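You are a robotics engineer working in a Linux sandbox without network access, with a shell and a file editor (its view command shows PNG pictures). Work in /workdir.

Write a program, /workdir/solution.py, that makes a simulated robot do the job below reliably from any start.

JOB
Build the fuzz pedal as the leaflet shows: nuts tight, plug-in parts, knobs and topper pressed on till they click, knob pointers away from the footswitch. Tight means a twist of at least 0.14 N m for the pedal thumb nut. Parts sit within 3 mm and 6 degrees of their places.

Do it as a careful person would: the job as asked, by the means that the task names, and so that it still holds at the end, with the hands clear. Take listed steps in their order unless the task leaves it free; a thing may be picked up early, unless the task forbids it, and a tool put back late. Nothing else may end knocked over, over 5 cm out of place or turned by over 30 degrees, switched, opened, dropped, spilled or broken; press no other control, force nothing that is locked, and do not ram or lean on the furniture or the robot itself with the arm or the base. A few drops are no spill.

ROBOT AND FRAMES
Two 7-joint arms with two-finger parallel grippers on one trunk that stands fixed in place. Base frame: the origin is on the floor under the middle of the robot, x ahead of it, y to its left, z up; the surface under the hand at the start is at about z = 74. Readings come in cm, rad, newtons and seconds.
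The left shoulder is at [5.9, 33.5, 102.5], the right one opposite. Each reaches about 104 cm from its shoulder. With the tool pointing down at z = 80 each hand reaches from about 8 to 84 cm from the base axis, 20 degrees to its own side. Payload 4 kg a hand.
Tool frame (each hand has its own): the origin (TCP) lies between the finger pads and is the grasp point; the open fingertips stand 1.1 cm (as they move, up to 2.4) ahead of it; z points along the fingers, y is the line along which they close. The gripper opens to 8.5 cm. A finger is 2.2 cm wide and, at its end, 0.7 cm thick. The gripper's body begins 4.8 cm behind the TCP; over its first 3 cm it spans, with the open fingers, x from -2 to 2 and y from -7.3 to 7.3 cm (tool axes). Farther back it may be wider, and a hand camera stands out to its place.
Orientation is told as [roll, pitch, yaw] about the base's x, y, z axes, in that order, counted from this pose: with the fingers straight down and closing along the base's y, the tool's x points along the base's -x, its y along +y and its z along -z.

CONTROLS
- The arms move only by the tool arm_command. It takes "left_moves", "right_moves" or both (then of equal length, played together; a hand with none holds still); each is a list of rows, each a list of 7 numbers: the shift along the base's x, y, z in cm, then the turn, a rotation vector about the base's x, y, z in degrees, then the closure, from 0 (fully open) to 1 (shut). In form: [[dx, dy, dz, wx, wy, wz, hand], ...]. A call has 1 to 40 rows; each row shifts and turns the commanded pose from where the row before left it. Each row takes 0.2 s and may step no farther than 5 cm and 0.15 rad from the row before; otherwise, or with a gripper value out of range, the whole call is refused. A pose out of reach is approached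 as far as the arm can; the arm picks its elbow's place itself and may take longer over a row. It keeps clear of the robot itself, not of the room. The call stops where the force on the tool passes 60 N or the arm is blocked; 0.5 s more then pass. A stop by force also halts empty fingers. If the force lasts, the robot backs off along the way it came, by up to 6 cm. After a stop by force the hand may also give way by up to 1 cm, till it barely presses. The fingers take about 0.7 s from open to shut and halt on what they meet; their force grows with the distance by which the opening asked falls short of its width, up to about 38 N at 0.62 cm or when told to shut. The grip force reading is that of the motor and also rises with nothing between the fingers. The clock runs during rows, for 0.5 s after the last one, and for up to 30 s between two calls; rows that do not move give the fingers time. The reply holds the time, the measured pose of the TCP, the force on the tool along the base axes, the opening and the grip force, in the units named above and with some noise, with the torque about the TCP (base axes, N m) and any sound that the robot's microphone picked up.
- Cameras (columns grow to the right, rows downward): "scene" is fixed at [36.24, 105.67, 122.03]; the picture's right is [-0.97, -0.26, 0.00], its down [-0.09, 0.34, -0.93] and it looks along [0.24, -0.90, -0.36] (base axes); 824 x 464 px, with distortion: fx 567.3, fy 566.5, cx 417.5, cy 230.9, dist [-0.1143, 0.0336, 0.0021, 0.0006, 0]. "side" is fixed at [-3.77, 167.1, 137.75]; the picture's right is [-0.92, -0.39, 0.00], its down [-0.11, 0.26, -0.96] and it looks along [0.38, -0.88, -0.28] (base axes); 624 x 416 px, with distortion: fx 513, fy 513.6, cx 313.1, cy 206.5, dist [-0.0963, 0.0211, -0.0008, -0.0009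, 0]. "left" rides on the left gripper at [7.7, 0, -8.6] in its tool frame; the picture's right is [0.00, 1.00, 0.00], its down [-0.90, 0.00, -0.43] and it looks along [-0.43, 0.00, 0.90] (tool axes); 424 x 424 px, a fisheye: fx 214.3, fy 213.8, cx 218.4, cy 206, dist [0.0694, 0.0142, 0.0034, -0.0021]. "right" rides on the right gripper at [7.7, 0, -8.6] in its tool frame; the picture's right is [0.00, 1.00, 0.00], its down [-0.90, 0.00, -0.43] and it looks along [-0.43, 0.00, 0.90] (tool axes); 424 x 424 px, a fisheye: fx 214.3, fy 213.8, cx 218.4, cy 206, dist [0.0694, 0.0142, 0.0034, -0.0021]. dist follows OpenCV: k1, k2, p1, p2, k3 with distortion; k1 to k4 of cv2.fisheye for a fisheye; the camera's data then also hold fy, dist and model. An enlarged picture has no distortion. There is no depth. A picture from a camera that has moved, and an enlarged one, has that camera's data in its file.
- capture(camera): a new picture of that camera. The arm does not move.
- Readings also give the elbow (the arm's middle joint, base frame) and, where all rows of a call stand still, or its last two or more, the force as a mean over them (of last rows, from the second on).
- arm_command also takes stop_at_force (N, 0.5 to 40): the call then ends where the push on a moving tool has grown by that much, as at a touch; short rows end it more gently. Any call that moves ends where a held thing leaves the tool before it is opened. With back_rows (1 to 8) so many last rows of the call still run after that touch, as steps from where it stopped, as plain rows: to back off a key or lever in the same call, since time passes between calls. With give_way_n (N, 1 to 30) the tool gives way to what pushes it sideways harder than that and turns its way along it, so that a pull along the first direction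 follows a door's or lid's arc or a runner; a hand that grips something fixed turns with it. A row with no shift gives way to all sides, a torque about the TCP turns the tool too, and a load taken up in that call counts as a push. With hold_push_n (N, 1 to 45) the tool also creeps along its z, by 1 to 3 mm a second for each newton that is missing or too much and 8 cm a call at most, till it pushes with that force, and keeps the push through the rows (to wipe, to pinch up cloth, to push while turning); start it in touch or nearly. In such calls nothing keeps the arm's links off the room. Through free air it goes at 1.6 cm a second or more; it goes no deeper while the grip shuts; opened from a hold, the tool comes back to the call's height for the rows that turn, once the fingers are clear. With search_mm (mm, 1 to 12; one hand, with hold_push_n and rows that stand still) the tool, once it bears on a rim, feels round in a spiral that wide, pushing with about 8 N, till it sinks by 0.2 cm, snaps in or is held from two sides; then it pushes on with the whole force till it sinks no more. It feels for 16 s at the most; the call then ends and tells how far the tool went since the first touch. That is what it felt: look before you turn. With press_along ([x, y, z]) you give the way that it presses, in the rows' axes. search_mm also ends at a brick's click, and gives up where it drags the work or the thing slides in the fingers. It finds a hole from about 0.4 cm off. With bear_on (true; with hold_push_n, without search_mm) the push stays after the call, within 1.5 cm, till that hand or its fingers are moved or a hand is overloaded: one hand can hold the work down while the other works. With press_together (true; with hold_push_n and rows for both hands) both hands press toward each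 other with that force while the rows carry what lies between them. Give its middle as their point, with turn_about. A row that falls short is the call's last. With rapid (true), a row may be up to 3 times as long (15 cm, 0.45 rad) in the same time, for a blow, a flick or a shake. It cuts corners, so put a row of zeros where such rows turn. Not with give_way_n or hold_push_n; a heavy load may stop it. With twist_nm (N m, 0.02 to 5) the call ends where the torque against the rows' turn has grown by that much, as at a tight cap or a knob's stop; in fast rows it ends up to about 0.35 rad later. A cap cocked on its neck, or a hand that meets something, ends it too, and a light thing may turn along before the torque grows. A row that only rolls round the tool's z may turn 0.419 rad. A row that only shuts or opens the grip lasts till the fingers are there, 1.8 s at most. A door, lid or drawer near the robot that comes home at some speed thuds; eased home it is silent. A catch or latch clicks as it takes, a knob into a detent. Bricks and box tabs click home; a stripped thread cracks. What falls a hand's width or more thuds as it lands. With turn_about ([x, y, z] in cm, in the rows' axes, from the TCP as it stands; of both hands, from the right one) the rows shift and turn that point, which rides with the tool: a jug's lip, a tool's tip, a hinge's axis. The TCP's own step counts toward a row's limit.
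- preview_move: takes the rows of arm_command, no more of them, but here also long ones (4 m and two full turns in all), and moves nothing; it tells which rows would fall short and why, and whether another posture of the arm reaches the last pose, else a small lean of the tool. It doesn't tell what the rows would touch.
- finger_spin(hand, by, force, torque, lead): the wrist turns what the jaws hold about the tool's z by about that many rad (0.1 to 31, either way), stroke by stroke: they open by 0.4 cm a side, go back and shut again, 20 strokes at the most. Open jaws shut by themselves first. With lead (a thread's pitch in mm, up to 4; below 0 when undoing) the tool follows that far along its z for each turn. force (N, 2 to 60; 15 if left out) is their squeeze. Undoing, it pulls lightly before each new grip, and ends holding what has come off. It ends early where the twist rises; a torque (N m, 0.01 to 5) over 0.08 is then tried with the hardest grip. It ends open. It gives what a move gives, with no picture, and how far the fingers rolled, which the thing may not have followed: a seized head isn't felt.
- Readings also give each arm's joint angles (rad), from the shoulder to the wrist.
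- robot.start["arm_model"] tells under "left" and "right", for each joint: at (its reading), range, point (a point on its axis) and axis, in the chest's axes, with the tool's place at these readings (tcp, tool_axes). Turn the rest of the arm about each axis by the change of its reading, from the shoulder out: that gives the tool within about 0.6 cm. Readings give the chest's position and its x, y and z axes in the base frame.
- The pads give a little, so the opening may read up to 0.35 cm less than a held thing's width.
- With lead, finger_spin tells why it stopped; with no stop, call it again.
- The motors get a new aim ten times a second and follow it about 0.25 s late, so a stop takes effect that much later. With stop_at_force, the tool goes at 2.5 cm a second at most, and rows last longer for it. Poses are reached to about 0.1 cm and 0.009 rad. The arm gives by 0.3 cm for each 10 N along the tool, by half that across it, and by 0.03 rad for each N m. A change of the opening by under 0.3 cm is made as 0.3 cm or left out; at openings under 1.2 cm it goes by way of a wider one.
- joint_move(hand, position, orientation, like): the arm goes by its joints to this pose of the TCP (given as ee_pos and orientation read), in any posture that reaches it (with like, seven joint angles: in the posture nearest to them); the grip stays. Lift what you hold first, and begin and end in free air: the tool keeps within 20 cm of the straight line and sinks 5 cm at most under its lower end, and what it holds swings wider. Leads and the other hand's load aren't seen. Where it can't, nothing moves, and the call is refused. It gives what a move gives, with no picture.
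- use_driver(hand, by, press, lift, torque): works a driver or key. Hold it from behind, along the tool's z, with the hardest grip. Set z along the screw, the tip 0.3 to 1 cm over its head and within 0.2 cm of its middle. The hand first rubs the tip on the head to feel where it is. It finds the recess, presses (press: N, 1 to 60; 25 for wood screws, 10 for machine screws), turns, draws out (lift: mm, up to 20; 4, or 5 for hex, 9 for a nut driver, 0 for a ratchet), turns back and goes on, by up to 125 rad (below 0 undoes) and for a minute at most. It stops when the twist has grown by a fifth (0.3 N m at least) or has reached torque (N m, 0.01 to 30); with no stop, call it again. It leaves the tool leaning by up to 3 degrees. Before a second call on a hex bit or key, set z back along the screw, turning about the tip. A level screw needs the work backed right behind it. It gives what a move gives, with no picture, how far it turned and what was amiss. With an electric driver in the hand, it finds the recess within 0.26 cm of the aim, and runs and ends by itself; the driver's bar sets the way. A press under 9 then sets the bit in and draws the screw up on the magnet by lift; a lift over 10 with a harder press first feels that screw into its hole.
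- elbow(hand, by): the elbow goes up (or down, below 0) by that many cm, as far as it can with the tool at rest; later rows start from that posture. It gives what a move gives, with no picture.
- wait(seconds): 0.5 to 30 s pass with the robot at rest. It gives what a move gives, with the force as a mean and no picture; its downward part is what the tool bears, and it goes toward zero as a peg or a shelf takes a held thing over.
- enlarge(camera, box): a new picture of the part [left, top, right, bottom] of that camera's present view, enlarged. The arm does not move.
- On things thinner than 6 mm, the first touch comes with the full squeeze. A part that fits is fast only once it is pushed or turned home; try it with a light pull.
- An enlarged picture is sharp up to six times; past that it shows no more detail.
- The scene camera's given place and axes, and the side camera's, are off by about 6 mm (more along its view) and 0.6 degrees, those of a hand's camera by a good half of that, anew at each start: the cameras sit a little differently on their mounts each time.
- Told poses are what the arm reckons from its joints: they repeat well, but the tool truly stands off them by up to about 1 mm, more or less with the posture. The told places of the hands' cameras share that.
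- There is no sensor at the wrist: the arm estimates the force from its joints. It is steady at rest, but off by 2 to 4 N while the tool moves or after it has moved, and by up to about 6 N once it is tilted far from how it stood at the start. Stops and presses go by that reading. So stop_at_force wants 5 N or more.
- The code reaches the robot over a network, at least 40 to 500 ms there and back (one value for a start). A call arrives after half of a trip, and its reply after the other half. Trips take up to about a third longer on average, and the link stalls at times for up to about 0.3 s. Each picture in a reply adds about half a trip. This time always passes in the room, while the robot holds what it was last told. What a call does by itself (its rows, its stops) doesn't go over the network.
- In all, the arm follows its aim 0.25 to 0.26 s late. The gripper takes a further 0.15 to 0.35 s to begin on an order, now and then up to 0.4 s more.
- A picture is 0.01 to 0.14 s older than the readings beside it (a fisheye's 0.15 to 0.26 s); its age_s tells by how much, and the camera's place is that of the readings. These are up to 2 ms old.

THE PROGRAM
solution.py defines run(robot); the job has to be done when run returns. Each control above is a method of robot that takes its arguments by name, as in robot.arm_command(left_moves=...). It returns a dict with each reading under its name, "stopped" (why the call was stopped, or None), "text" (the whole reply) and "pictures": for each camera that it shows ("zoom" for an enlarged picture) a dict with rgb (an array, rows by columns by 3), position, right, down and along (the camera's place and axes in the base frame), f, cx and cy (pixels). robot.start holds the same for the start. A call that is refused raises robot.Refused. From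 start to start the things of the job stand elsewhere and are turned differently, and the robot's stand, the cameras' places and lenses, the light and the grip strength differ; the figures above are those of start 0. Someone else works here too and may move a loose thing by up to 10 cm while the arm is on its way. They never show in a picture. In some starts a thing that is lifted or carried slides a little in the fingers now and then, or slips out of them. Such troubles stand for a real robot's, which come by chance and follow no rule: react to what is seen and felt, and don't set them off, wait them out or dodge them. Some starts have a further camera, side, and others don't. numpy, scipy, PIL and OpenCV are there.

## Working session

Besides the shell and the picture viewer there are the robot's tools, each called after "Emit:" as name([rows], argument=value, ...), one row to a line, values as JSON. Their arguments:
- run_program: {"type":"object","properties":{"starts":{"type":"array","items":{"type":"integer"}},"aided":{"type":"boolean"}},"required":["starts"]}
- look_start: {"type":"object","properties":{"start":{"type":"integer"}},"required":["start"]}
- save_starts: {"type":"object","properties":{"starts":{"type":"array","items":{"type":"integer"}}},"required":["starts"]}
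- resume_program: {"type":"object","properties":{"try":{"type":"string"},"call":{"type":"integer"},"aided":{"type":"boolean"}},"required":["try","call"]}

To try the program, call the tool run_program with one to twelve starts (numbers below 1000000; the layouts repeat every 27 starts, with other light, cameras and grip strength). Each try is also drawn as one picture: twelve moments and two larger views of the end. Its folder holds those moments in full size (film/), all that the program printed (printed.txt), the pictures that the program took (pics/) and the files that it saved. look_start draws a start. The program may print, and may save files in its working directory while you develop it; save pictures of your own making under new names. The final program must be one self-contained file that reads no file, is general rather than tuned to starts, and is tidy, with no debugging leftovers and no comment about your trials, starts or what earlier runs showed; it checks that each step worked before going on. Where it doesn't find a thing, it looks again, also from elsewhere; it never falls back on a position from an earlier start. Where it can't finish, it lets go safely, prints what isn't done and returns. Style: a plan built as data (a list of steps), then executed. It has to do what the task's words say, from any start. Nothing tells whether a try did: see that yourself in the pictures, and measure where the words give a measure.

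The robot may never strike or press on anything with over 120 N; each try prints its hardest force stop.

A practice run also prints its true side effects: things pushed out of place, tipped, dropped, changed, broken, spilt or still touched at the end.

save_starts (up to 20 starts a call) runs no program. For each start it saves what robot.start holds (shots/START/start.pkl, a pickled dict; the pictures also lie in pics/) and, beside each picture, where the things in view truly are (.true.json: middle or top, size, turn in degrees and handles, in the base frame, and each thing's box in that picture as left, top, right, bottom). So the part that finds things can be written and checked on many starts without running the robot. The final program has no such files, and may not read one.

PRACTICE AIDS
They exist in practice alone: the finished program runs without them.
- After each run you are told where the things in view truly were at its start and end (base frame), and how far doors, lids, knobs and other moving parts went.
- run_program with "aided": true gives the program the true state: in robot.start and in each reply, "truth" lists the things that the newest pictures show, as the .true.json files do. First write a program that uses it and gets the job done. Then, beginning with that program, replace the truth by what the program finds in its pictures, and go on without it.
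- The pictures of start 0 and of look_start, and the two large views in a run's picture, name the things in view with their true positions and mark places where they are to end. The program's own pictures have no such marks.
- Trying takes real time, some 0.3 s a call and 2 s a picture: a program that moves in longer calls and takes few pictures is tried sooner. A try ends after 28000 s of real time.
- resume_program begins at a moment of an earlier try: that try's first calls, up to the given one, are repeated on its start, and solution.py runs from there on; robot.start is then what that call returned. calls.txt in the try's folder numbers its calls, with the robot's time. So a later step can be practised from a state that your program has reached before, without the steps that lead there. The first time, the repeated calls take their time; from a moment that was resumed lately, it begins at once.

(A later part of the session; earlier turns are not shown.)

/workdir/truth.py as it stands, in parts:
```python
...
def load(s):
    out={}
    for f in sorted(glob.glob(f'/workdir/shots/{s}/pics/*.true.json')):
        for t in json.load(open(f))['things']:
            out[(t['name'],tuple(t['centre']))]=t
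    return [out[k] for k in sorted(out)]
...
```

```bash
cd /workdir; cat src/p00_head.py src/p10_shapes.py src/p15_models.py
```

```text
"""Builds the fuzz pedal of the leaflet with two arms and their hand cameras.

Lengths are in cm and angles in rad. A pose is a 4 x 4 matrix. A part's own z points up as it
sits in the pedal; the pedal's own x points from the footswitch to the knobs.
"""
import itertools
from dataclasses import dataclass, field

import cv2
import numpy as np
from scipy import ndimage
from scipy.spatial.transform import Rotation

X, Y, Z = np.eye(3)
DEG = np.pi / 180


# ---------------------------------------------------------------------------- poses

def unit(v):
    v = np.asarray(v, float)
    return v / np.maximum(np.linalg.norm(v, axis=-1, keepdims=True), 1e-9)


def rot(vector):
    return cv2.Rodrigues(np.asarray(vector, float))[0]


def rotvec(matrix):
    return Rotation.from_matrix(matrix[:3, :3]).as_rotvec()


def pose(position=(0, 0, 0), axes=None):
    out = np.eye(4)
    out[:3, 3] = position
    if axes is not None:
        out[:3, :3] = axes
    return out


def inv(T):
    return pose(-T[:3, :3].T @ T[:3, 3], T[:3, :3].T)


def at(T, points):
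    return np.asarray(points, float) @ T[:3, :3].T + T[:3, 3]


def shifted(T, shift):
    return pose(T[:3, 3] + shift, T[:3, :3])


def turned(T, vector, about):
    R = rot(vector)
    return pose(about + R @ (T[:3, 3] - about), R @ T[:3, :3])


def angle(a, b):
    return float(np.arccos(np.clip(unit(a) @ unit(b), -1, 1)))


def turn_between(a, b):
    """The shortest turn that takes direction a to direction b, as a rotation vector."""
    axis = np.cross(a, b)
    if np.linalg.norm(axis) < 1e-8:
        axis = np.cross(a, X if abs(unit(a)[0]) < 0.9 else Y)
    return unit(axis) * angle(a, b)


def heading(yaw):
    return np.array([np.cos(yaw), np.sin(yaw), 0.0])


def yaw_of(v):
    return float(np.arctan2(v[1], v[0]))


def wrap(a):
    return (a + np.pi) % (2 * np.pi) - np.pi


def flat(v):
    return np.array([v[0], v[1], 0.0])


def level(T):
    return pose(T[:3, 3], rot(turn_between(T[:3, 2], Z)) @ T[:3, :3])


def gap(a, b):
    return float(np.linalg.norm(a[:3, 3] - b[:3, 3]))


# ---------------------------------------------------------------------------- shapes

class Ring:
    """A circle on a face that looks up (side 1) or down (side -1)."""

    def __init__(self, radius, z, xy=(0, 0), side=1):
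        self.radius, self.middle, self.side = radius, np.array([*xy, z], float), side

    def edges(self, eye, step):
        if (eye[2] - self.middle[2]) * self.side < 0.1 * np.linalg.norm(eye - self.middle):
            return []
        out, along = circle(self.radius, step)
        return [(self.middle + self.radius * out, along)]


class Stroke:
    """A straight line on a face with the given normal, or seen from all sides."""

    def __init__(self, a, b, normal=None):
        self.a, self.b, self.normal = np.array(a, float), np.array(b, float), normal

    def edges(self, eye, step):
        if self.normal is not None and unit(eye - self.a) @ self.normal < 0.1:
            return []
        return [line(self.a, self.b, step)]


class Cone:
    """An upright cylinder or blunt cone; rims tells which of (lower, upper) rim make an edge."""

    def __init__(self, radius, z0, z1, xy=(0, 0), top=None, rims=(True, True), sides=True):
        self.radii = (radius, radius if top is None else top)
        self.z, self.xy, self.rims, self.sides = (z0, z1), np.array([*xy, 0.0]), rims, sides

    def edges(self, eye, step):
        rel = eye - self.xy
        slope = (self.radii[0] - self.radii[1]) / (self.z[1] - self.z[0])
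        reach = self.radii[0] - slope * (rel[2] - self.z[0])
        found = []
        for radius, z, side, wanted in zip(self.radii, self.z, (-1, 1), self.rims):
            if wanted:
                out, along = circle(radius, step)
                seen = (out @ rel > reach) | ((rel[2] - z) * side > 0)
                found.append((self.xy + radius * out[seen] + z * Z, along[seen]))
        if self.sides and np.hypot(*rel[:2]) > abs(reach):
            for sign in (-1, 1):
                out = heading(yaw_of(rel) + sign * np.arccos(reach / np.hypot(*rel[:2])))
                found.append(line(*(self.xy + r * out + z * Z for r, z in zip(self.radii, self.z)), step))
        return found

    def hides(self, points, eye, grow):
        p, d = points - self.xy, eye - points
        radius = (max(self.radii) if grow > 0 else min(self.radii)) + grow
        a = np.maximum((d[:, :2] ** 2).sum(1), 1e-9)
        mid = -(p[:, :2] * d[:, :2]).sum(1) / a
        square = mid ** 2 - ((p[:, :2] ** 2).sum(1) - radius ** 2) / a
        half = np.sqrt(np.maximum(square, 0))
        t = (np.array([[self.z[0] - grow], [self.z[1] + grow]]) - p[:, 2]) / (d[:, 2] + 1e-9)
        return np.maximum(np.maximum(mid - half, t.min(0)), 0) < np.minimum(np.minimum(mid + half, t.max(0)), 1)

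    def skin(self, step):
        rows = []
        for s in np.linspace(0, 1, int((self.z[1] - self.z[0]) / step) + 2):
            radius = self.radii[0] + s * (self.radii[1] - self.radii[0])
            rows.append(self.xy + radius * circle(radius, step)[0] + (self.z[0] + s * (self.z[1] - self.z[0])) * Z)
        return np.concatenate(rows + [[self.xy + z * Z for z in self.z]])


class Box:
    """A block along the axes; skip names the faces (axis, end) whose edges are not looked for."""

    def __init__(self, xs, ys, zs, skip=()):
        self.ends = np.sort(np.array([xs, ys, zs], float), axis=1).T
        self.skip = skip

    def edges(self, eye, step):
        facing = [eye < self.ends[0], eye > self.ends[1]]
        found = []
        for (i, j), a, b in itertools.product([(0, 1), (0, 2), (1, 2)], (0, 1), (0, 1)):
            if (facing[a][i] or facing[b][j]) and (i, a) not in self.skip and (j, b) not in self.skip:
                ends = self.ends.copy()
                ends[:, i], ends[:, j] = self.ends[a, i], self.ends[b, j]
                found.append(line(*ends, step))
        return found

    def hides(self, points, eye, grow):
        t = ((self.ends + [[-grow], [grow]])[:, None] - points) / (eye - points + 1e-9)
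        return np.maximum(t.min(0).max(1), 0) < np.minimum(t.max(0).min(1), 1)

    def skin(self, step):
        grids = [np.linspace(a, b, int((b - a) / step) + 2) for a, b in self.ends.T]
        points = np.stack(np.meshgrid(*grids), -1).reshape(-1, 3)
        return points[np.isclose(points[:, None], self.ends).any((1, 2))]


def circle(radius, step):
    a = np.linspace(0, 2 * np.pi, max(10, int(2 * np.pi * radius / step)), endpoint=False)
    return np.stack([np.cos(a), np.sin(a), 0 * a], 1), np.stack([-np.sin(a), np.cos(a), 0 * a], 1)


def line(a, b, step):
    length = np.linalg.norm(b - a)
    count = max(1, int(length / max(step, np.sqrt(length * step) / 4)))
    s = (np.arange(count) + 0.5) / count
    return a + s[:, None] * (b - a), np.tile((b - a) / length, (count, 1))


class Shape:
    """Solids that have edges and hide things, marks that only have edges, and plain bulk."""

    def __init__(self, solids=(), marks=(), bulk=(), step=0.1):
        self.drawn, self.solid, self.step = [*solids, *marks], [*solids, *bulk], step
        self.skin = np.concatenate([s.skin(0.35) for s in self.solid]) if self.solid else np.zeros((0, 3))

    def hides(self, points, eye, grow):
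        hidden = np.zeros(len(points), bool)
        for solid in self.solid:
            hidden |= solid.hides(points, eye, grow)
        return hidden

    def edges(self, eye, coarse=1):
        found = [e for item in self.drawn for e in item.edges(eye, self.step * coarse)]
        if not found:
            return np.zeros((0, 3)), np.zeros((0, 3))
        points, along = (np.concatenate(column) for column in zip(*found))
        seen = ~self.hides(points, eye, -0.015)
        return points[seen], along[seen]


# ---------------------------------------------------------------------------- the gripper

PAD_HALF = 1.1
FULL_OPENING = 8.53


def tip_of(opening):
    """How far the fingertips stand ahead of the TCP; they swing on links 5.75 cm long."""
    return float(np.sqrt(5.75 ** 2 - (opening / 2 - 0.57) ** 2) - 3.3)


def gripper_boxes(opening):
    tip, inner = tip_of(opening), opening / 2
    boxes = [Box((-2, 2), (-4.2, 4.2), (-4.8, -10)), Box((-3.8, 3.8), (-3.8, 3.8), (-9.8, -20)),
             Box((-5.6, -3), (-1.7, 1.7), (-8, -12.2)), Box((6, 8.8), (-1.4, 1.4), (-8.4, -12)),
             Box((3, 9.8), (-1.4, 1.4), (-9.6, -13)), Box((0, 7.7), (-4.6, 4.6), (-13.8, -17)),
             Box((-4.8, 4.8), (-4.8, 4.8), (-20, -36))]
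    for s in (-1, 1):
        boxes += [Box((-PAD_HALF, PAD_HALF), (s * inner, s * (inner + 0.68)), (tip, tip - 3.8)),
                  Box((-0.85, 0.85), (s * (inner + 0.6), s * (inner + 1.35)), (tip - 0.65, tip - 3.8)),
                  Box((-1.4, 1.4), (s * (inner + 0.1), s * (inner + 2.2)), (tip - 3.7, tip - 5)),
                  Box((-1.7, 1.7), (s * (inner + 0.1), s * (inner + 3.5)), (tip - 4.4, tip - 6.5)),
                  Box((-2, 2), (s * min(inner + 0.05, 1.5), s * (6.4 + opening / 8)), (tip - 6, -10))]
    return boxes


def gripper_shape(opening):
    shape = Shape()
    shape.solid = gripper_boxes(opening)[7:] + gripper_boxes(opening)[:1]
    return shape
```

```bash
cd /workdir; cat src/p20_fit.py src/p30_hands.py; cat rec.py build.py dv.py
```

```text
# ---------------------------------------------------------------------------- fitting shapes to pictures

class View:
    """An enlarged picture of a hand camera, with the poses of the camera and the tool."""

    def __init__(self, picture, camera, tool, opening):
        self.rgb, self.camera, self.tool, self.opening = picture["rgb"], camera, tool, opening
        self.f, self.centre = picture["f"], np.array([picture["cx"], picture["cy"]])
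        self.size = np.array(self.rgb.shape[1::-1])
        self.image = cv2.GaussianBlur(np.sqrt(self.rgb.astype(np.float32) + 8) * 20, (0, 0), 0.9)
        self.screens = [(gripper_shape(opening), tool)]

    @property
    def eye(self):
        return self.camera[:3, 3]

    def pixels(self, points):
        p = (points - self.eye) @ self.camera[:3, :3]
        return self.f * p[..., :2] / np.maximum(p[..., 2:], 0.1) + self.centre

    def rays(self, pixels):
        p = (np.asarray(pixels, float) - self.centre) / self.f
        return unit(np.concatenate([p, np.ones_like(p[..., :1])], -1) @ self.camera[:3, :3].T)

    def on_level(self, pixels, z):
        d = self.rays(pixels)
        return self.eye + d * (z - self.eye[2]) / d[..., 2:]

    def sample(self, pixels, image=None):
        grid = np.asarray(pixels, np.float32).reshape(len(pixels), -1, 2)
        out = cv2.remap(self.image if image is None else image, grid, None, cv2.INTER_LINEAR,
                        borderMode=cv2.BORDER_REPLICATE)
        return out.reshape(*pixels.shape[:-1], -1)

    def shows(self, points, margin=4):
        uv = self.pixels(points)
        seen = ((uv > margin) & (uv < self.size - margin)).all(-1)
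        for shape, T in self.screens:
            back = inv(T)
            seen &= ~shape.hides(at(back, points), at(back, self.eye), 0.04)
        return seen

    def outline(self, shape, T, coarse=1):
        """The shape's visible edge points: in space, in the picture, and their normals in the picture."""
        points, along = shape.edges(at(inv(T), self.eye), coarse)
        points, along = at(T, points), along @ T[:3, :3].T
        uv = self.pixels(points)
        tangent = self.pixels(points + 0.01 * along) - uv
        seen = self.shows(points)
        return points[seen], uv[seen], unit(tangent[seen] @ [[0, 1], [-1, 0]])

    def find_edges(self, uv, normals, reach):
        """For each point, how far along its normal the likeliest edge lies, and its contrast."""
        steps = np.arange(-int(reach) - 2, int(reach) + 3.0)
        tangents = normals @ [[0, 1], [-1, 0]]
        strip = uv[:, None] + steps[:, None] * normals[:, None]
        profile = sum(self.sample(strip + s * tangents[:, None]) for s in (-1.5, 0, 1.5)) / 3
        slope = np.linalg.norm(profile[:, 2:] - profile[:, :-2], axis=2) / 2
        mid, before, after = slope[:, 1:-1], slope[:, :-2], slope[:, 2:]
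        peak = (mid >= before) & (mid > after)
        worth = peak * mid / (mid + 2 * FAINT) * np.exp(-(steps[2:-2] / reach) ** 2)
        rows, best = np.arange(len(uv)), worth.argmax(1)
        m, b, a = mid[rows, best], before[rows, best], after[rows, best]
        offset = steps[2:-2][best] + np.clip((a - b) / (4 * m - 2 * a - 2 * b + 1e-6), -0.5, 0.5)
        return offset, m * peak[rows, best]

    def motion(self, points, normals):
        """How many pixels each point goes along its normal for a shift by 1 cm along x, y and z."""
        p = (points - self.eye) @ self.camera[:3, :3]
        inward = -(normals * p[:, :2]).sum(1, keepdims=True) / p[:, 2:]
        return self.f / p[:, 2:] * np.concatenate([normals, inward], 1) @ self.camera[:3, :3].T


FAINT = 4.0


@dataclass
class Fit:
    pose: np.ndarray
    score: float
    points: int


def firmness(contrast):
    return contrast ** 2 / (contrast ** 2 + FAINT ** 2)


def match(view, shape, T, reach):
    """Edge matches of a shape in a view: points, their motion, their misses in pixels, their weights."""
    points, uv, normals = view.outline(shape, T)
    if not len(points):
        return points, points, np.zeros(0), np.zeros(0)
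    miss, contrast = view.find_edges(uv, normals, reach)
    return points, view.motion(points, normals), miss, firmness(contrast)


def fit(views, shape, T, reach=0.2, slack=(1, 1, 1, 1, 1, 1), prior=None):
    """Moves the shape till its edges lie on the pictures' edges.

    reach is how far off (cm) it may be at first; slack is how far it may differ from the prior
    along and about x, y and z.
    """
    prior = T if prior is None else prior
    scale = np.mean([v.f / np.linalg.norm(v.eye - T[:3, 3]) for v in views])
    stiffness = np.diag(16 / np.square(slack))
    for pixels in np.geomspace(max(reach * scale, 3), 2, 7):
        points, motion, miss, firm = map(np.concatenate, zip(*(match(v, shape, T, pixels) for v in views)))
        J = np.concatenate([motion, np.cross(points - T[:3, 3], motion)], 1)
        off = np.concatenate([prior[:3, 3] - T[:3, 3], rotvec(prior[:3, :3] @ T[:3, :3].T)])
        step = np.zeros(6)
        for width in (0.6, 0.4, 0.3):
            weight = firm / (1 + ((miss - J @ step) / max(width * pixels, 0.8)) ** 2) ** 2
            H = J.T @ (J * weight[:, None]) + stiffness
            step = np.linalg.solve(H, J.T @ (weight * miss) + stiffness @ off)
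        T = pose(T[:3, 3] + step[:3], rot(step[3:]) @ T[:3, :3])
    return Fit(T, *agreement(views, shape, T))


def agreement(views, shape, T):
    """The share of the shape's visible edge points that lie on an edge, and how many are visible."""
    _, _, miss, firm = map(np.concatenate, zip(*(match(v, shape, T, 3) for v in views)))
    return float((firm * np.exp(-(miss / 1.8) ** 2)).sum() / max(len(miss), 1)), len(miss)


# ---------------------------------------------------------------------------- arms and cameras

TOOL_DOWN = np.diag([-1.0, 1.0, -1.0])
MOUNT = pose([7.69, 0, -8.59], np.stack([Y, unit([-0.9027, 0, -0.4303]), unit([-0.4303, 0, 0.9027])], 1))
UPPER_ARM, FOREARM, WRIST_TO_TCP = 42.1, 31.4, 31.0
FULL_STRETCH = 72.6


class Trouble(Exception):
    """A step did not go as it should."""


class Rig:
    """The robot and its latest readings."""

    def __init__(self, robot):
        self.robot, self.readings = robot, dict(robot.start)
        self.hands = [Hand(self, "left"), Hand(self, "right")]

    def call(self, control, **arguments):
        try:
            reply = getattr(self.robot, control)(**arguments)
        except self.robot.Refused as refusal:
            raise Trouble(f"{control} was refused: {refusal}") from None
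        self.readings.update(reply)
        return reply


class Hand:
    def __init__(self, rig, name):
        self.rig, self.name = rig, name
        self.side = 1 if name == "left" else -1
        self.shoulder = np.add(rig.readings["arm_model"][name]["point"][1], rig.readings["chest position"])
        self.lens = rig.readings["pictures"][name]
        self.mount, self.aim, self.closure = MOUNT, self.pose, 0.0

    def reading(self, what):
        return np.array(self.rig.readings[f"{self.name}_{what}"], float)

    @property
    def pose(self):
        return pose(self.reading("ee_pos"), Rotation.from_euler("xyz", self.reading("orientation")).as_matrix() @ TOOL_DOWN)

    @property
    def opening(self):
        return float(self.reading("opening"))

    # The arm, taken with its elbow up.

    def forearm(self, position, pointing):
        """The forearm's axes (up, across, along) and the distance from shoulder to wrist."""
        span = position - WRIST_TO_TCP * pointing - self.shoulder
        stretch, out = np.linalg.norm(span), unit(span)
        dip = np.arccos(np.clip((FOREARM ** 2 + stretch ** 2 - UPPER_ARM ** 2) / (2 * FOREARM * stretch), -1, 1))
        up = unit(Z - out[2] * out)
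        along, up = np.cos(dip) * out - np.sin(dip) * up, np.sin(dip) * out + np.cos(dip) * up
        return np.stack([up, np.cross(along, up), along], 1), stretch

    def untwisted(self, position, pointing):
        axes = self.forearm(position, pointing)[0]
        return rot(turn_between(axes[:, 2], pointing)) @ axes

    def twist(self, T):
        """The tool's roll against the forearm: 0 with the camera on top."""
        return yaw_of(self.untwisted(T[:3, 3], T[:3, 2]).T @ T[:3, 0])

    def strain(self, T):
        """How near a pose is to the ends of the arm's range: 0 when easy, infinite when beyond."""
        axes, stretch = self.forearm(T[:3, 3], T[:3, 2])
        up, across, along = T[:3, 2] @ axes
        bend, twist = np.arccos(np.clip(along, -1, 1)), self.twist(T)
        last_joint = twist + np.arctan(across / (-up + 1e-9)) * min(1, bend / 0.5)
        excess = np.array([(stretch - 69) / (FULL_STRETCH - 69), (38 - stretch) / 8, (bend - 1.7) / 0.25,
                           (max(abs(twist), abs(last_joint)) - 2.0) / 0.75])
        if excess.max() > 1:
            return np.inf
        return float((np.maximum(excess, 0) ** 2).sum() + max(0, 1 - bend / 0.3) * 0.5)

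    def sweep(self, start, end, twist):
        """Poses from start to end, one a row, that never roll the wrist past its stop."""
        swing, target = turn_between(start[:3, 2], end[:3, 2]), self.twist(end)

        def between(s):
            position = start[:3, 3] + s * (end[:3, 3] - start[:3, 3])
            axes = self.untwisted(position, rot(s * swing) @ start[:3, 2])
            return pose(position, axes @ rot((twist + s * (target - twist)) * Z))

        count = max(1, int(np.ceil(max(gap(start, end) / 4.5, np.linalg.norm(swing) / 0.14))))
        while True:
            poses = [start] + [between((k + 1) / count) for k in range(count)]
            worst = max(np.linalg.norm(rotvec(inv(a) @ b)) for a, b in zip(poses, poses[1:])) / 0.145
            if worst <= 1:
                return poses[1:]
            count = max(count + 1, int(count * worst))

    def present_twist(self):
        joints = self.reading("joint angles")
        felt = joints[4] + self.side * joints[6] if self.side > 0 else -joints[4] - joints[6]
        twist = self.twist(self.aim)
        return twist + 2 * np.pi * round((felt - twist) / (2 * np.pi))

    # Commands.

    def follow(self, poses, rest=0, **options):
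        """Sends the tool through the poses and tells why it was stopped, if it was."""
        poses = list(poses) + [poses[-1] if poses else self.aim] * rest
        for first in range(0, len(poses), 40):
            rows = []
            for T in poses[first:first + 40]:
                turn = rotvec(T[:3, :3] @ self.aim[:3, :3].T) / DEG
                rows.append([*map(float, T[:3, 3] - self.aim[:3, 3]), *map(float, turn), self.closure])
                self.aim = T
            try:
                reply = self.rig.call("arm_command", **{f"{self.name}_moves": rows}, **options)
            except Trouble:
                self.aim = self.pose
                raise
            if reply["stopped"] or options or gap(self.aim, self.pose) > 1.5:
                self.aim = self.pose
            if reply["stopped"]:
                return reply["stopped"]
        return None

    def slide(self, T, step=2.5, rest=0, **options):
        """Goes straight to a pose nearby."""
        shift, turn = T[:3, 3] - self.aim[:3, 3], rotvec(T[:3, :3] @ self.aim[:3, :3].T)
        count = max(1, int(np.ceil(max(np.linalg.norm(shift) / step, np.linalg.norm(turn) / 0.1))))
        steps = np.arange(1, count + 1) / count
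        return self.follow([pose(self.aim[:3, 3] + s * shift, rot(s * turn) @ self.aim[:3, :3]) for s in steps],
                           rest, **options)

    def set_opening(self, width, now=True):
        self.closure = float(np.clip(1 - width / FULL_OPENING, 0, 1))
        if now:
            self.follow([self.aim])

    def look(self, points, margin=0.0):
        """An enlarged picture of the given places."""
        tool = self.pose
        camera = tool @ self.mount
        p = at(inv(camera), np.atleast_2d(points))
        p = np.concatenate([p + margin * d for d in (X, -X, Y, -Y)])
        off_axis = np.maximum(np.hypot(p[:, 0], p[:, 1]), 1e-6)
        theta = np.arctan2(off_axis, p[:, 2])
        bent = theta * np.polyval([*self.lens["dist"][::-1], 1], theta ** 2)
        uv = p[:, :2] * (self.lens["f"] * bent / off_axis)[:, None] + [self.lens["cx"], self.lens["cy"]]
        size = len(self.lens["rgb"])
        half = np.clip(np.ptp(uv, axis=0).max() / 2, size / 12, size / 2.6)
        middle = np.clip((uv.min(0) + uv.max(0)) / 2, half, size - half)
        box = [round(float(v)) for v in (*(middle - half), *(middle + half))]
        picture = self.rig.call("enlarge", camera=self.name, box=box)["pictures"]["zoom"]
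        return View(picture, camera, tool, self.opening)


def tool_axes(azimuth, tilt):
    """The tool leaning by tilt, its fingers pointing along azimuth, the camera on top."""
    return rot((azimuth + np.pi) * Z) @ rot(tilt * Y) @ TOOL_DOWN

import pickle as _pickle, time as _time
class Rec:
    """dev only: logs every call, and every view"""
    def __init__(s,robot):
        s._r=robot;s.start=robot.start;s.Refused=robot.Refused;s.n=0;s.f=open('log.pkl','wb');s.last=robot.start;s.truth={};s.t0=_time.time()
        s._put('start',{},robot.start)
    def _put(s,name,k,r):
        q={a:b for a,b in r.items() if a!='pictures'}
        _pickle.dump((s.n,name,k,q),s.f);s.f.flush()
        s.last=r
    def __getattr__(s,name):
        def f(**k):
            r=getattr(s._r,name)(**k);s.n+=1;s._put(name,k,r);return r
        return f
_views=open('views.pkl','wb')
_look=Hand.look
def _rlook(self,*a,**k):
    v=_look(self,*a,**k);r=self.rig.robot
    v.n=r.n
    import sys as _s
    _pickle.dump(dict(n=r.n,hand=self.name,tag=globals().get('TAG') or _s._getframe(1).f_code.co_name,camera=v.camera,tool=v.tool,opening=v.opening,f=v.f,cx=v.centre[0],cy=v.centre[1],truth=r.last.get('truth'),jpg=cv2.imencode('.png',v.rgb)[1]),_views);_views.flush()
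    return v
Hand.look=_rlook
np.set_printoptions(precision=3,suppress=True,linewidth=200)
import glob,sys,os
def text(extra=None):
    t=''.join(open(f).read() for f in sorted(glob.glob('/workdir/src/p*.py')))
    return t
if __name__=='__main__':
    t=text()
    open('/workdir/lib.py','w').write(t)
    if len(sys.argv)>1:
        for a in sys.argv[1:]:
            if a!='final': t+='\n\n'+open(a).read()
        open('/workdir/solution.py','w').write(t.rstrip()+'\n')
from lib import *
import pickle,glob
from tile import tile
np.set_printoptions(precision=3,suppress=True,linewidth=170)
def told(p):
    R=np.stack([p['right'],p['down'],p['along']],1);u,_,vt=np.linalg.svd(R)
    return pose(p['position'],u@vt)
NOM=pose([7.69,0,-8.59],np.stack([[0,1,0],unit([-.9027,0,-.4303]),unit([-.4303,0,.9027])],1))
def oldview(f,opening=8.53,fix=np.eye(4)):
    p=pickle.load(open(f,'rb'));c=told(p)
    return View(p,c@fix,c@inv(NOM),opening)
def draw(v,items,scale=2,crop=None,gamma=.8):
    im=cv2.resize((255*(v.rgb[...,::-1]/255.)**gamma).astype(np.uint8),None,fx=scale,fy=scale,interpolation=cv2.INTER_CUBIC)
    allp=[]
    for k,(s,T) in enumerate(items):
        _,uv,_=v.outline(s,T)
        for u in (uv+.5)*scale-.5:
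            cv2.circle(im,tuple(int(round(a*16)) for a in u),12,[(255,0,255),(0,255,255),(0,0,255),(255,255,0)][k%4],-1,cv2.LINE_AA,4);allp.append(u)
    if crop and allp:
        c=((np.min(allp,0)+np.max(allp,0))/2).astype(int)
        im=cv2.getRectSubPix(im,(crop,crop),(float(c[0]),float(c[1])))
    return im
def loadall(f):
    out=[]
    with open(f,'rb') as h:
        while True:
            try:out.append(pickle.load(h))
            except EOFError:return out
def run_dir(k):
    return sorted(glob.glob(f'/workdir/runs/{int(k):03d}_*'))[-1] if str(k).isdigit() else k
def views(d):
    out=[]
    for r in loadall(run_dir(d)+'/views.pkl'):
        r['rgb']=cv2.imdecode(r.pop('jpg'),1)
        v=View(r,r['camera'],r['tool'],r['opening']);v.n=r['n'];v.tag=r['tag'];v.hand=r['hand'];v.truth=r['truth'];out.append(v)
    return out
def log(d):return loadall(run_dir(d)+'/log.pkl')
def label(im,t):
    im=np.ascontiguousarray(im).copy();cv2.putText(im,str(t),(3,14),0,.5,(255,0,255),1);return im
def sheet(V,out='pics/a.png',cols=4,scale=1):tile([label(v.rgb[...,::-1],f'{v.n} {v.tag}') for v in V],out,cols,scale)
```

```bash
cd /workdir; python3 truth.py 0; cat truth.py; ls shots/0 shots/0/pics; python3 -c "
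import json,glob
for f in sorted(glob.glob('shots/0/pics/*.true.json')):
    print(f); d=json.load(open(f)); print(json.dumps(d)[:2500])
" | head -20; ls runs; ls runs/008_start0
```

```text
== start 0
   dict_values(['block battery', [59.7, -29.0, 75.9], [4.8, 2.6, 1.7], -149.0, 0, [75.1, 76.8]])
   dict_values(['board spacer', [51.0, 14.1, 74.6], [1.4, 1.4, 1.2], -90.0, 90, [73.7, 75.6]])
   dict_values(['board spacer', [53.7, 34.3, 75.7], [1.4, 1.4, 1.2], -49.0, 0, [75.1, 76.3]])
   dict_values(['board spacer', [55.1, 27.9, 75.7], [1.4, 1.4, 1.2], 88.0, 0, [75.1, 76.3]])
   dict_values(['board spacer', [66.3, 46.9, 74.6], [1.4, 1.4, 1.2], -177.0, 0, [74.0, 75.2]])
   dict_values(['clipping module', [55.2, -6.5, 75.7], [2.2, 1.2, 1.8], 18.0, 90, [75.1, 76.3]])
   dict_values(['fuzz circuit board', [74.0, 14.5, 78.3], [12.2, 16.2, 4.7], -90.0, 0, [76.0, 80.7]])
   dict_values(['germanium transistor', [52.1, -11.1, 74.5], [1.0, 1.0, 1.7], 64.0, 90, [74.0, 75.0]])
   dict_values(['germanium transistor', [52.9, 7.0, 75.6], [1.0, 1.0, 1.7], 87.0, 90, [75.0, 76.2]])
   dict_values(['pedal base', [72.5, -2.5, 78.3], [13.0, 17.0, 6.3], -90.0, 0, [75.1, 81.4]])
   dict_values(['pedal face plate', [74.0, 30.5, 77.3], [13.0, 17.0, 2.8], -90.0, 1, [75.8, 78.8]])
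   dict_values(['pedal thumb nut', [53.4, -1.9, 75.7], [2.1, 2.1, 1.2], 151.0, 0, [75.1, 76.3]])
   dict_values(['pedal thumb nut', [57.8, -0.7, 75.7], [2.1, 2.1, 1.2], 170.0, 0, [75.1, 76.3]])
   dict_values(['pedal thumb nut', [60.0, -15.0, 75.7], [2.1, 2.1, 1.2], -41.0, 0, [75.1, 76.3]])
   dict_values(['pedal thumb nut', [61.2, 8.9, 75.7], [2.1, 2.1, 1.2], 140.0, 0, [75.1, 76.3]])
   dict_values(['pedal wall frame', [73.5, -20.0, 77.1], [13.5, 17.0, 4.0], -90.0, 0, [75.1, 79.1]])
import json,glob,sys
def load(s):
    out={}
    for f in sorted(glob.glob(f'/workdir/shots/{s}/pics/*.true.json')):
        for t in json.load(open(f))['things']:
            out[(t['name'],tuple(t['centre']))]=t
    return [out[k] for k in sorted(out)]
if __name__=='__main__':
    for s in sys.argv[1:]:
        print('== start',s)
        for t in load(s):
            print('  ',{k:v for k,v in t.items() if k!='box'}.values())
shots/0:
pics
start.pkl

shots/0/pics:
000_left.json
000_left.png
000_left.true.json
000_right.json
000_right.png
000_right.true.json
000_scene.json
000_scene.png
000_scene.true.json
000_side.json
000_side.png
000_side.true.json
shots/0/pics/000_left.true.json
{"time_s": 0.0, "things": [{"name": "pedal base", "centre": [72.5, -2.5, 78.3], "size": [13.0, 17.0, 6.3], "yaw": -90.0, "tilt": 0, "foot_top_z": [75.1, 81.4], "box": [64, 226, 124, 282]}, {"name": "board spacer", "centre": [66.3, 46.9, 74.6], "size": [1.4, 1.4, 1.2], "yaw": -177.0, "tilt": 0, "foot_top_z": [74.0, 75.2], "box": [300, 229, 308, 237]}, {"name": "board spacer", "centre": [53.7, 34.3, 75.7], "size": [1.4, 1.4, 1.2], "yaw": -49.0, "tilt": 0, "foot_top_z": [75.1, 76.3], "box": [253, 179, 260, 187]}, {"name": "board spacer", "centre": [55.1, 27.9, 75.7], "size": [1.4, 1.4, 1.2], "yaw": 88.0, "tilt": 0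, "foot_top_z": [75.1, 76.3], "box": [220, 184, 227, 194]}, {"name": "board spacer", "centre": [51.0, 14.1, 74.6], "size": [1.4, 1.4, 1.2], "yaw": -90.0, "tilt": 90, "foot_top_z": [73.7, 75.6], "box": [149, 165, 157, 172]}, {"name": "fuzz circuit board", "centre": [74.0, 14.5, 78.3], "size": [12.2, 16.2, 4.7], "yaw": -90.0, "tilt": 0, "foot_top_z": [76.0, 80.7], "box": [136, 235, 194, 289]}, {"name": "block battery", "centre": [59.7, -29.0, 75.9], "size": [4.8, 2.6, 1.7], "yaw": -149.0, "tilt": 0, "foot_top_z": [75.1, 76.8], "box": [3, 199, 20, 220]}, {"name": "pedal wall frame", "centre": [73.5, -20.0, 77.1], "size": [13.5, 17.0, 4.0], "yaw": -90.0, "tilt": 0, "foot_top_z": [75.1, 79.1], "box": [16, 225, 82, 288]}, {"name": "pedal face plate", "centre": [74.0, 30.5, 77.3], "size": [13.0, 17.0, 2.8], "yaw": -90.0, "tilt": 1, "foot_top_z": [75.8, 78.8], "box": [205, 234, 265, 289]}, {"name": "germanium transistor", "centre": [52.9, 7.0, 75.6], "size": [1.0, 1.0, 1.7], "yaw": 87.0, "tilt": 90, "foot_top_z": [75.0, 76.2]}, {"name": "germanium transistor", "centre": [52.1, -11.1, 74.5], "size": [1.0, 1.0, 1.7], "yaw": 64.0, "tilt": 90, "foot_top_z": [74.0, 75.0], "box": [50, 175, 57, 181]}, {"name": "clipping module", "centre": [55.2, -6.5, 75.7], "size": [2.2, 1.2, 1.8], "yaw": 18.0, "tilt": 90, "foot_top_z": [75.1, 76.3], "box": [64, 187, 75, 199]}, {"name": "pedal thumb nut", "centre": [61.2, 8.9, 75.7], "size": [2.1, 2.1, 1.2], "yaw": 140.0, "tilt": 0, "foot_top_z": [75.1, 76.3], "box": [131, 212, 140, 222]}, {"name": "pedal thumb nut", "centre": [60.0, -15.0, 75.7], "size": [2.1, 2.1, 1.2], "yaw": -41.0, "tilt": 0, "foot_top_z": [75.1, 76.3], "box": [43, 207, 52, 216]}, {"name": "pedal thumb nut", "centre": [57.8, -0.7, 75.7], "size": [2.1, 2.1, 1.2], "yaw": 170.0, "tilt":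 0, "foot_top_z": [75.1, 76.3], "box": [88, 197, 99, 208]}, {"name": "pedal th
shots/0/pics/000_right.true.json
{"time_s": 0.0, "things": [{"name": "pedal base", "centre": [72.5, -2.5, 78.3], "size": [13.0, 17.0, 6.3], "yaw": -90.0, "tilt": 0, "foot_top_z": [75.1, 81.4], "box": [259, 223, 334, 301]}, {"name": "board spacer", "centre": [66.3, 46.9, 74.6], "size": [1.4, 1.4, 1.2], "yaw": -177.0, "tilt": 0, "foot_top_z": [74.0, 75.2], "box": [445, 220, 452, 227]}, {"name": "board spacer", "centre": [53.7, 34.3, 75.7], "size": [1.4, 1.4, 1.2], "yaw": -49.0, "tilt": 0, "foot_top_z": [75.1, 76.3], "box": [438, 177, 446, 185]}, {"name": "board spacer", "centre": [55.1, 27.9, 75.7], "size": [1.4, 1.4, 1.2], "yaw": 88.0, "tilt": 0, "foot_top_z": [75.1, 76.3], "box": [419, 182, 428, 190]}, {"name": "board spacer", "centre": [51.0, 14.1, 74.6], "size": [1.4, 1.4, 1.2], "yaw": -90.0, "tilt": 90, "foot_top_z": [73.7, 75.6], "box": [377, 159, 386, 167]}, {"name": "fuzz circuit board", "centre": [74.0, 14.5, 78.3], "size": [12.2, 16.2, 4.7], "yaw": -90.0, "tilt": 0, "foot_top_z": [76.0, 80.7], "box": [330, 229, 389, 287]}, {"name": "block battery", "centre": [59.7, -29.0, 75.9], "size": [4.8, 2.6, 1.7], "yaw": -149.0, "tilt": 0, "foot_top_z": [75.1, 76.8], "box": [149, 190, 177, 219]}, {"name": "pedal wall frame", "centre": [73.5, -20.0, 77.1], "size": [13.5, 17.0, 4.0], "yaw": -90.0, "tilt": 0, "foot_top_z": [75.1, 79.1], "box": [175, 227, 247, 300]}, {"name": "pedal face plate", "centre": [74.0, 30.5, 77.3], "size": [13.0, 17.0, 2.8], "yaw": -90.0, "tilt": 1, "foot_top_z": [75.8, 78.8], "box": [376, 225, 433, 281]}, {"name": "germanium transistor", "centre": [52.9, 7.0, 75.6], "size": [1.0, 1.0, 1.7], "yaw": 87.0, "tilt": 90, "foot_top_z": [75.0, 76.2], "box": [350, 166, 358, 176]},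 {"name": "germanium transistor", "centre": [52.1, -11.1, 74.5], "size": [1.0, 1.0, 1.7], "yaw": 64.0, "tilt": 90, "foot_top_z": [74.0, 75.0], "box": [256, 158, 267, 166]}, {"name": "clipping module", "centre": [55.2, -6.5, 75.7], "size": [2.2, 1.2, 1.8], "yaw": 18.0, "tilt": 90, "foot_top_z": [75.1, 76.3], "box": [281, 174, 292, 188]}, {"name": "pedal thumb nut", "centre": [61.2, 8.9, 75.7], "size": [2.1, 2.1, 1.2], "yaw": 140.0, "tilt": 0, "foot_top_z": [75.1, 76.3], "box": [347, 205, 358, 217]}, {"name": "pedal thumb nut", "centre": [60.0, -15.0, 75.7], "size": [2.1, 2.1, 1.2], "yaw": -41.0, "tilt": 0, "foot_top_z": [75.1, 76.3], "box": [233, 200, 245, 212]}, {"name": "pedal thumb nut", "centre": [57.8, -0.7, 75.7], "size": [2.1, 2.1, 1.2], "yaw": 170.0, "tilt": 0, "foot_top_z": [75.1, 76.3], "box"
shots/0/pics/000_scene.true.json
{"time_s": 0.0, "things": [{"name": "pedal base", "centre": [72.5, -2.5, 78.3], "size": [13.0, 17.0, 6.3], "yaw": -90.0, "tilt": 0, "foot_top_z": [75.1, 81.4], "box": [340, 205, 430, 255]}, {"name": "board spacer", "centre": [66.3, 46.9, 74.6], "size": [1.4, 1.4, 1.2], "yaw": -177.0, "tilt": 0, "foot_top_z": [74.0, 75.2], "box": [312, 374, 322, 387]}, {"name": "board spacer", "centre": [53.7, 34.3, 75.7], "size": [1.4, 1.4, 1.2], "yaw": -49.0, "tilt": 0, "foot_top_z": [75.1, 76.3], "box": [424, 333, 432, 345]}, {"name": "board spacer", "centre": [55.1, 27.9, 75.7], "size": [1.4, 1.4, 1.2], "yaw": 88.0, "tilt": 0, "foot_top_z": [75.1, 76.3], "box": [424, 312, 433, 322]}, {"name": "board spacer", "centre": [51.0, 14.1, 74.6], "size": [1.4, 1.4, 1.2], "yaw": -90.0, "tilt": 90, "foot_top_z": [73.7, 75.6], "box": [466, 284, 473, 292]}, {"name": "fuzz circuit board", "centre": [74.0, 14.5, 78.3], "size": [12.2, 16.2, 4.7], "yaw": -90.0, "tilt": 0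, "foot_top_z": [76.0, 80.7], "box": [297, 240, 399, 289]}, {"name": "block battery", "centre": [59.7, -29.0, 75.9], "size": [4.8, 2.6, 1.7], "yaw": -149.0, "tilt": 0, "foot_top_z": [75.1, 76.8], "box": [455, 199, 476, 210]}, {"name": "pedal wall frame", "centre": [73.5, -20.0, 77.1], "size": [13.5, 17.0, 4.0], "yaw": -90.0, "tilt": 0, "foot_top_z": [75.1, 79.1], "box": [362, 190, 443, 227]}, {"name": "pedal face plate", "centre": [74.0, 30.5, 77.3], "size": [13.0, 17.0, 2.8], "yaw": -90.0, "tilt": 1, "foot_top_z": [75.8, 78.8], "box": [250, 284, 376, 336]}, {"name": "germanium transistor", "centre": [52.9, 7.0, 75.6], "size": [1.0, 1.0, 1.7], "yaw": 87.0, "tilt": 90, "foot_top_z": [75.0, 76.2], "box": [461, 264, 471, 269]}, {"name": "germanium transistor", "centre": [52.1, -11.1, 74.5], "size": [1.0, 1.0, 1.7], "yaw": 64.0, "tilt": 90, "foot_top_z": [74.0, 75.0], "box": [481, 235, 487, 241]}, {"name": "clipping module", "centre": [55.2, -6.5, 75.7], "size": [2.2, 1.2, 1.8], "yaw": 18.0, "tilt": 90, "foot_top_z": [75.1, 76.3], "box": [461, 235, 472, 243]}, {"name": "pedal thumb nut", "centre": [61.2, 8.9, 75.7], "size": [2.1, 2.1, 1.2], "yaw": 140.0, "tilt": 0, "foot_top_z": [75.1, 76.3], "box": [417, 261, 427, 270]}, {"name": "pedal thumb nut", "centre": [60.0, -15.0, 75.7], "size": [2.1, 2.1, 1.2], "yaw": -41.0, "tilt": 0, "foot_top_z": [75.1, 76.3], "box": [448, 220, 458, 227]}, {"name": "pedal thumb nut", "centre": [57.8, -0.7, 75.7], "size": [2.1, 2.1, 1.2], "yaw": 170.0, "tilt": 0, "foot_top_z": [75.1, 76.3], "box"
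shots/0/pics/000_side.true.json
{"time_s": 0.0, "things": [{"name": "pedal base", "centre": [72.5, -2.5, 78.3], "size": [13.0, 17.0, 6.3], "yaw": -90.0, "tilt": 0, "foot_top_z": [75.1, 81.4], "box": [278, 204, 332, 232]}, {"name": "board spacer", "centre": [66.3, 46.9, 74.6], "size": [1.4, 1.4, 1.2], "yaw": -177.0, "tilt": 0, "foot_top_z": [74.0, 75.2], "box": [254, 276, 259, 282]}, {"name": "board spacer", "centre": [53.7, 34.3, 75.7], "size": [1.4, 1.4, 1.2], "yaw": -49.0, "tilt": 0, "foot_top_z": [75.1, 76.3], "box": [310, 263, 315, 269]}, {"name": "board spacer", "centre": [55.1, 27.9, 75.7], "size": [1.4, 1.4, 1.2], "yaw": 88.0, "tilt": 0, "foot_top_z": [75.1, 76.3]}, {"name": "board spacer", "centre": [51.0, 14.1, 74.6], "size": [1.4, 1.4, 1.2], "yaw": -90.0, "tilt": 90, "foot_top_z": [73.7, 75.6]}, {"name": "fuzz circuit board", "centre": [74.0, 14.5, 78.3], "size": [12.2, 16.2, 4.7], "yaw": -90.0, "tilt": 0, "foot_top_z": [76.0, 80.7], "box": [253, 220, 310, 245]}, {"name": "block battery", "centre": [59.7, -29.0, 75.9], "size": [4.8, 2.6, 1.7], "yaw": -149.0, "tilt": 0, "foot_top_z": [75.1, 76.8], "box": [352, 205, 364, 211]}, {"name": "pedal wall frame", "centre": [73.5, -20.0, 77.1], "size": [13.5, 17.0, 4.0], "yaw": -90.0, "tilt": 0, "foot_top_z": [75.1, 79.1], "box": [294, 197, 345, 219]}, {"name": "pedal face plate", "centre": [74.0, 30.5, 77.3], "size": [13.0, 17.0, 2.8], "yaw": -90.0, "tilt": 1, "foot_top_z": [75.8, 78.8], "box": [227, 241, 292, 262]}, {"name": "germanium transistor", "centre": [52.9, 7.0, 75.6], "size": [1.0, 1.0, 1.7], "yaw": 87.0, "tilt": 90, "foot_top_z": [75.0, 76.2]}, {"name": "germanium transistor", "centre": [52.1, -11.1, 74.5], "size": [1.0, 1.0, 1.7], "yaw": 64.0, "tilt": 90, "foot_top_z": [74.0, 75.0]}, {"name": "clipping module",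 "centre": [55.2, -6.5, 75.7], "size": [2.2, 1.2, 1.8], "yaw": 18.0, "tilt": 90, "foot_top_z": [75.1, 76.3], "box": [348, 224, 354, 228]}, {"name": "pedal thumb nut", "centre": [61.2, 8.9, 75.7], "size": [2.1, 2.1, 1.2], "yaw": 140.0, "tilt": 0, "foot_top_z": [75.1, 76.3], "box": [318, 234, 324, 239]}, {"name": "pedal thumb nut", "centre": [60.0, -15.0, 75.7], "size": [2.1, 2.1, 1.2], "yaw": -41.0, "tilt": 0, "foot_top_z": [75.1, 76.3]}, {"name": "pedal thumb nut", "centre": [57.8, -0.7, 75.7], "size": [2.1, 2.1, 1.2], "yaw": 170.0, "tilt": 0, "foot_top_z": [75.1, 76.3], "box": [336, 227, 342, 232]}, {"name": "pedal thumb nut", "centre": [53.4, -1.9, 75.7], "size": [2.1, 2.1, 1.2], "yaw": 151.0, "tilt": 0, "foot_top_z"
003_start0
004_start0
005_start0
006_start0
007_start0
008_start0
calls.txt
film
film.png
g0.pkl
g0.png
g0_pose.pkl
g1.pkl
g1.png
g1_pose.pkl
g2.pkl
g2.png
g2_pose.pkl
g3.pkl
g3.png
g3_pose.pkl
pics
printed.txt
solution.py
```

View /workdir/start0/pics/000_scene.png

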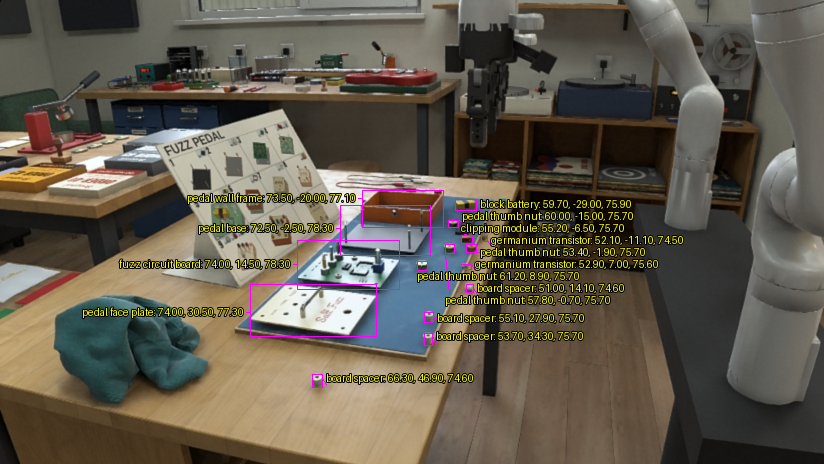

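```bash
cd /workdir; head -20 runs/008_start0/calls.txt; head -30 runs/008_start0/printed.txt; ls runs/008_start0/pics; cat e5.py; cat t2.py | head -80
```

```text
1 1.7 s arm_command
2 2.6 s arm_command
3 2.7 s enlarge
4 5.8 s arm_command
5 6.8 s arm_command
6 6.8 s enlarge
7 9.0 s arm_command
8 9.1 s enlarge
9 11.4 s arm_command
10 11.5 s enlarge
000_left.json
000_left.png
000_right.json
000_right.png
000_scene.json
000_scene.png
000_side.json
000_side.png
003_zoom.json
003_zoom.png
007_zoom.json
007_zoom.png
009_zoom.json
009_zoom.png
012_zoom.json
012_zoom.png
def run(robot):
    x=X(robot)
    Y=lambda a,p=0:Rot.from_euler('z',a).as_matrix()@rpy2R([0,p,0])
    h='left'
    full=robot.start['pictures']['scene']
    def shot(n):
        x.last=robot.arm_command(left_moves=[[0,0,0,0,0,0,x.g[h]]]*2)
        p,R=x.pose(h);pickle.dump((p,R,x.last['left_opening']),open(n+'_pose.pkl','wb'))
        u,v=project(full,p-R[:,2]*8)[0]
        x.save(robot.enlarge(camera='scene',box=[u-180,v-100,u+180,v+100]),n)
    x.go(h,[50,35,100],Y(0.2),g=.8);shot('g0')
    x.go(h,[50,35,100],Y(0.2+np.pi/2),g=.8);shot('g1')
    x.g[h]=0;shot('g2')
    x.g[h]=1;shot('g3')
from dv import *
import re
from explib import rpy2R
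from scipy.optimize import least_squares
B=Shape([Box((-8.1,8.1),(-6.1,6.1),(-.16,0),skip=[(2,0)])],[Ring(.32,0,(a,b)) for a in(-7,7) for b in(-5,5)],step=.12)
L=open('runs/007_start0/printed.txt').read().split('\n')
rows=[L[10+2*k] for k in range(8)]+[L[26]]
def d6(x):return pose(x[:3],rot(x[3:]))
def calib(V,tools,shape,T0):
    x=np.zeros(12)
    for reach in(14,8,4,3,2,2):
        M=[]
        for v,t in zip(V,tools):
            v.camera=t@d6(x[:6])@NOM;T=T0@d6(x[6:])
            P,uv,n=v.outline(shape,T);m,c=v.find_edges(uv,n,reach)
            M.append((at(inv(T),P),uv+m[:,None]*n,n,firmness(c)))
        def res(x):
            r=[]
            for v,t,(P,uv,n,w) in zip(V,tools,M):
                v.camera=t@d6(x[:6])@NOM
                r.append(((v.pixels(at(T0@d6(x[6:]),P))-uv)*n).sum(1)*w)
            return np.concatenate(r+[x[:3]/.3])
        s=least_squares(res,x,loss='cauchy',f_scale=reach/4);x=s.x
    print('mount',x[:3],x[3:6]/DEG,'board',(T0@d6(x[6:]))[:3,3],x[9:]/DEG,'mad',np.median(abs(s.fun)))
    return x
if __name__=='__main__':
  for chain in('cam','tcp'):
   for n in(8,9):
    V=[oldview(f'runs/007_start0/cal{k}.pkl') for k in range(n)]
    tools=[v.tool for v in V]
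    if chain=='tcp':
        tools=[]
        for l in rows[:n]:
            a=[eval(x) for x in re.findall(r'\[[^\]]*\]',l)];tools.append(pose(a[0],rpy2R(a[1])))
    print(chain,n);x=calib(V,tools,B,pose([74,14.5,76.0]))
  ims=[]
  for n,w in(('0',8.53),('z0.8',1.72),('0.4',5.12)):
    v=oldview(f'runs/007_start0/fing{n}.pkl',w);v.tool=np.eye(4);v.camera=d6(x[:6])@NOM;v.screens=[]
    t=tip_of(w)
    S=Shape([Box((-1.1,1.1),(s*w/2,s*(w/2+.65)),(t,t-3.75)) for s in(-1,1)])
    r=fit([v],S,np.eye(4),.3,(1,1,1,1e-4,1e-4,1e-4));print(r.pose[:3,3],r.score)
    ims.append(draw(v,[(S,r.pose)],gamma=.5))
  tile(ims[:2],'pics/a.png',2)
```

```bash
cd /workdir; cat t3.py; ls runs/006_start0 | head -80
```

```text
from dv import *
from scipy.optimize import least_squares
B=Shape([Box((-8.1,8.1),(-6.1,6.1),(-.16,0),skip=[(2,0)])],[Ring(.32,0,(a,b)) for a in(-7,7) for b in(-5,5)],step=.12)
def anchor(v,S,T0,reach=.6):
    r=fit([v],S,T0,reach,(5,5,5,1,1,1));r=fit([v],S,r.pose,.15,(5,5,5,1,1,1))
    back=inv(r.pose);v.camera=back@v.camera;v.screens=[(s,back@T) for s,T in v.screens];return r
def dims(V,make,x0,reach=5,T=np.eye(4)):
    x=np.array(x0,float)
    for reach in(reach,reach,3,2,2,2):
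        S=make(*x);rows=[];rhs=[];W=[]
        for v in V:
            P,uv,n=v.outline(S,T)
            if not len(P):continue
            m,c=v.find_edges(uv,n,reach);J=[]
            for i in range(len(x)):
                y=x.copy();y[i]+=.004;_,u2,_=v.outline(make(*y),T)
                j=np.linalg.norm(u2[None]-uv[:,None],axis=2).argmin(1)
                J.append(np.clip(((u2[j]-uv)*n).sum(1)/.004,-300,300))
            rows.append(np.array(J).T);rhs.append(m);W.append(firmness(c))
        J,m,w=map(np.concatenate,(rows,rhs,W));d=np.zeros(len(x))
        for _ in range(3):
            ww=w/(1+((m-J@d)/(reach*.4))**2)**2
            d=np.linalg.solve(J.T@(J*ww[:,None])+100*np.eye(len(x)),J.T@(ww*m))
        x+=d
    return x,round(agreement(V,make(*x),T)[0],2)
if __name__=='__main__':
  V=[oldview(f'runs/007_start0/cal{k}.pkl') for k in range(8)]+[oldview(f'runs/006_start0/board{k}.pkl') for k in'AB']
  for v in V:anchor(v,B,pose([74,14.5,76]))
  print('hole',dims(V,lambda r,a,b:Shape([],[Ring(r,0,(a*i,b*j)) for i in(-1,1) for j in(-1,1)]),[.32,7,5]))
  print('sock',dims(V,lambda x,y,h,R,r:Shape([Cone(R,0,h,(x,y*j)) for j in(-1,1)],[Ring(r,h,(x,y*j)) for j in(-1,1)]),[1.3,4.2,.5,.6,.33],8))
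  print('pot',dims(V,lambda x,y,h,R:Shape([Cone(R,0,h,(x,y*j),rims=(0,1),sides=False) for j in(-1,0,1)]),[4.5,3.4,1.1,.85],8))
  print('shaft',dims(V,lambda x,y,h,R:Shape([Cone(R,3.3,h,(x,y*j),rims=(0,1)) for j in(-1,0,1)]),[4.5,3.4,4.5,.3],8))
  print('fs',dims(V,lambda x,h,R:Shape([Box((x-R,x+R),(-R,R),(0,h))]),[-5,1.7,.85],8))
  print('fst',dims(V,lambda x,h,R:Shape([Cone(R,3.3,h,(x,0),rims=(0,1))]),[-5,4.5,.5],8))
  print('mod',dims(V,lambda x,h,a,b:Shape([Box((x-a,x+a),(-b,b),(0,h))]),[1.3,.5,.55,1.1],8))
  print('bat',dims(V,lambda x,h,a,b:Shape([Box((x-a,x+a),(j*b,j*(b+.25)),(0,h)) for j in(-1,1)]),[-1.8,.6,1.6,2.5],8))
b_bata.pkl
b_bata.png
b_fsa.pkl
b_fsa.png
b_moda.pkl
b_moda.png
b_pota.pkl
b_pota.png
b_tra.pkl
b_tra.png
bar1a.pkl
bar1a.png
bar1b.pkl
bar1b.png
bar2a.pkl
bar2a.png
bar2b.pkl
bar2b.png
baseA.pkl
baseA.png
baseB.pkl
baseB.png
bata.pkl
bata.png
batb.pkl
batb.png
boardA.pkl
boardA.png
boardB.pkl
boardB.png
calls.txt
faceA.pkl
faceA.png
faceB.pkl
faceB.png
film
film.png
frameA.pkl
frameA.png
frameB.pkl
frameB.png
moda.pkl
moda.png
modb.pkl
modb.png
nuta.pkl
nuta.png
nutb.pkl
nutb.png
pics
printed.txt
reda.pkl
reda.png
redb.pkl
redb.png
solution.py
sp1a.pkl
sp1a.png
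sp1b.pkl
sp1b.png
sp2a.pkl
sp2a.png
sp2b.pkl
sp2b.png
teala.pkl
teala.png
tealb.pkl
tealb.png
topa.pkl
topa.png
topb.pkl
topb.png
tr1a.pkl
tr1a.png
tr1b.pkl
tr1b.png
tr2a.pkl
tr2a.png
tr2b.pkl
tr2b.png
```

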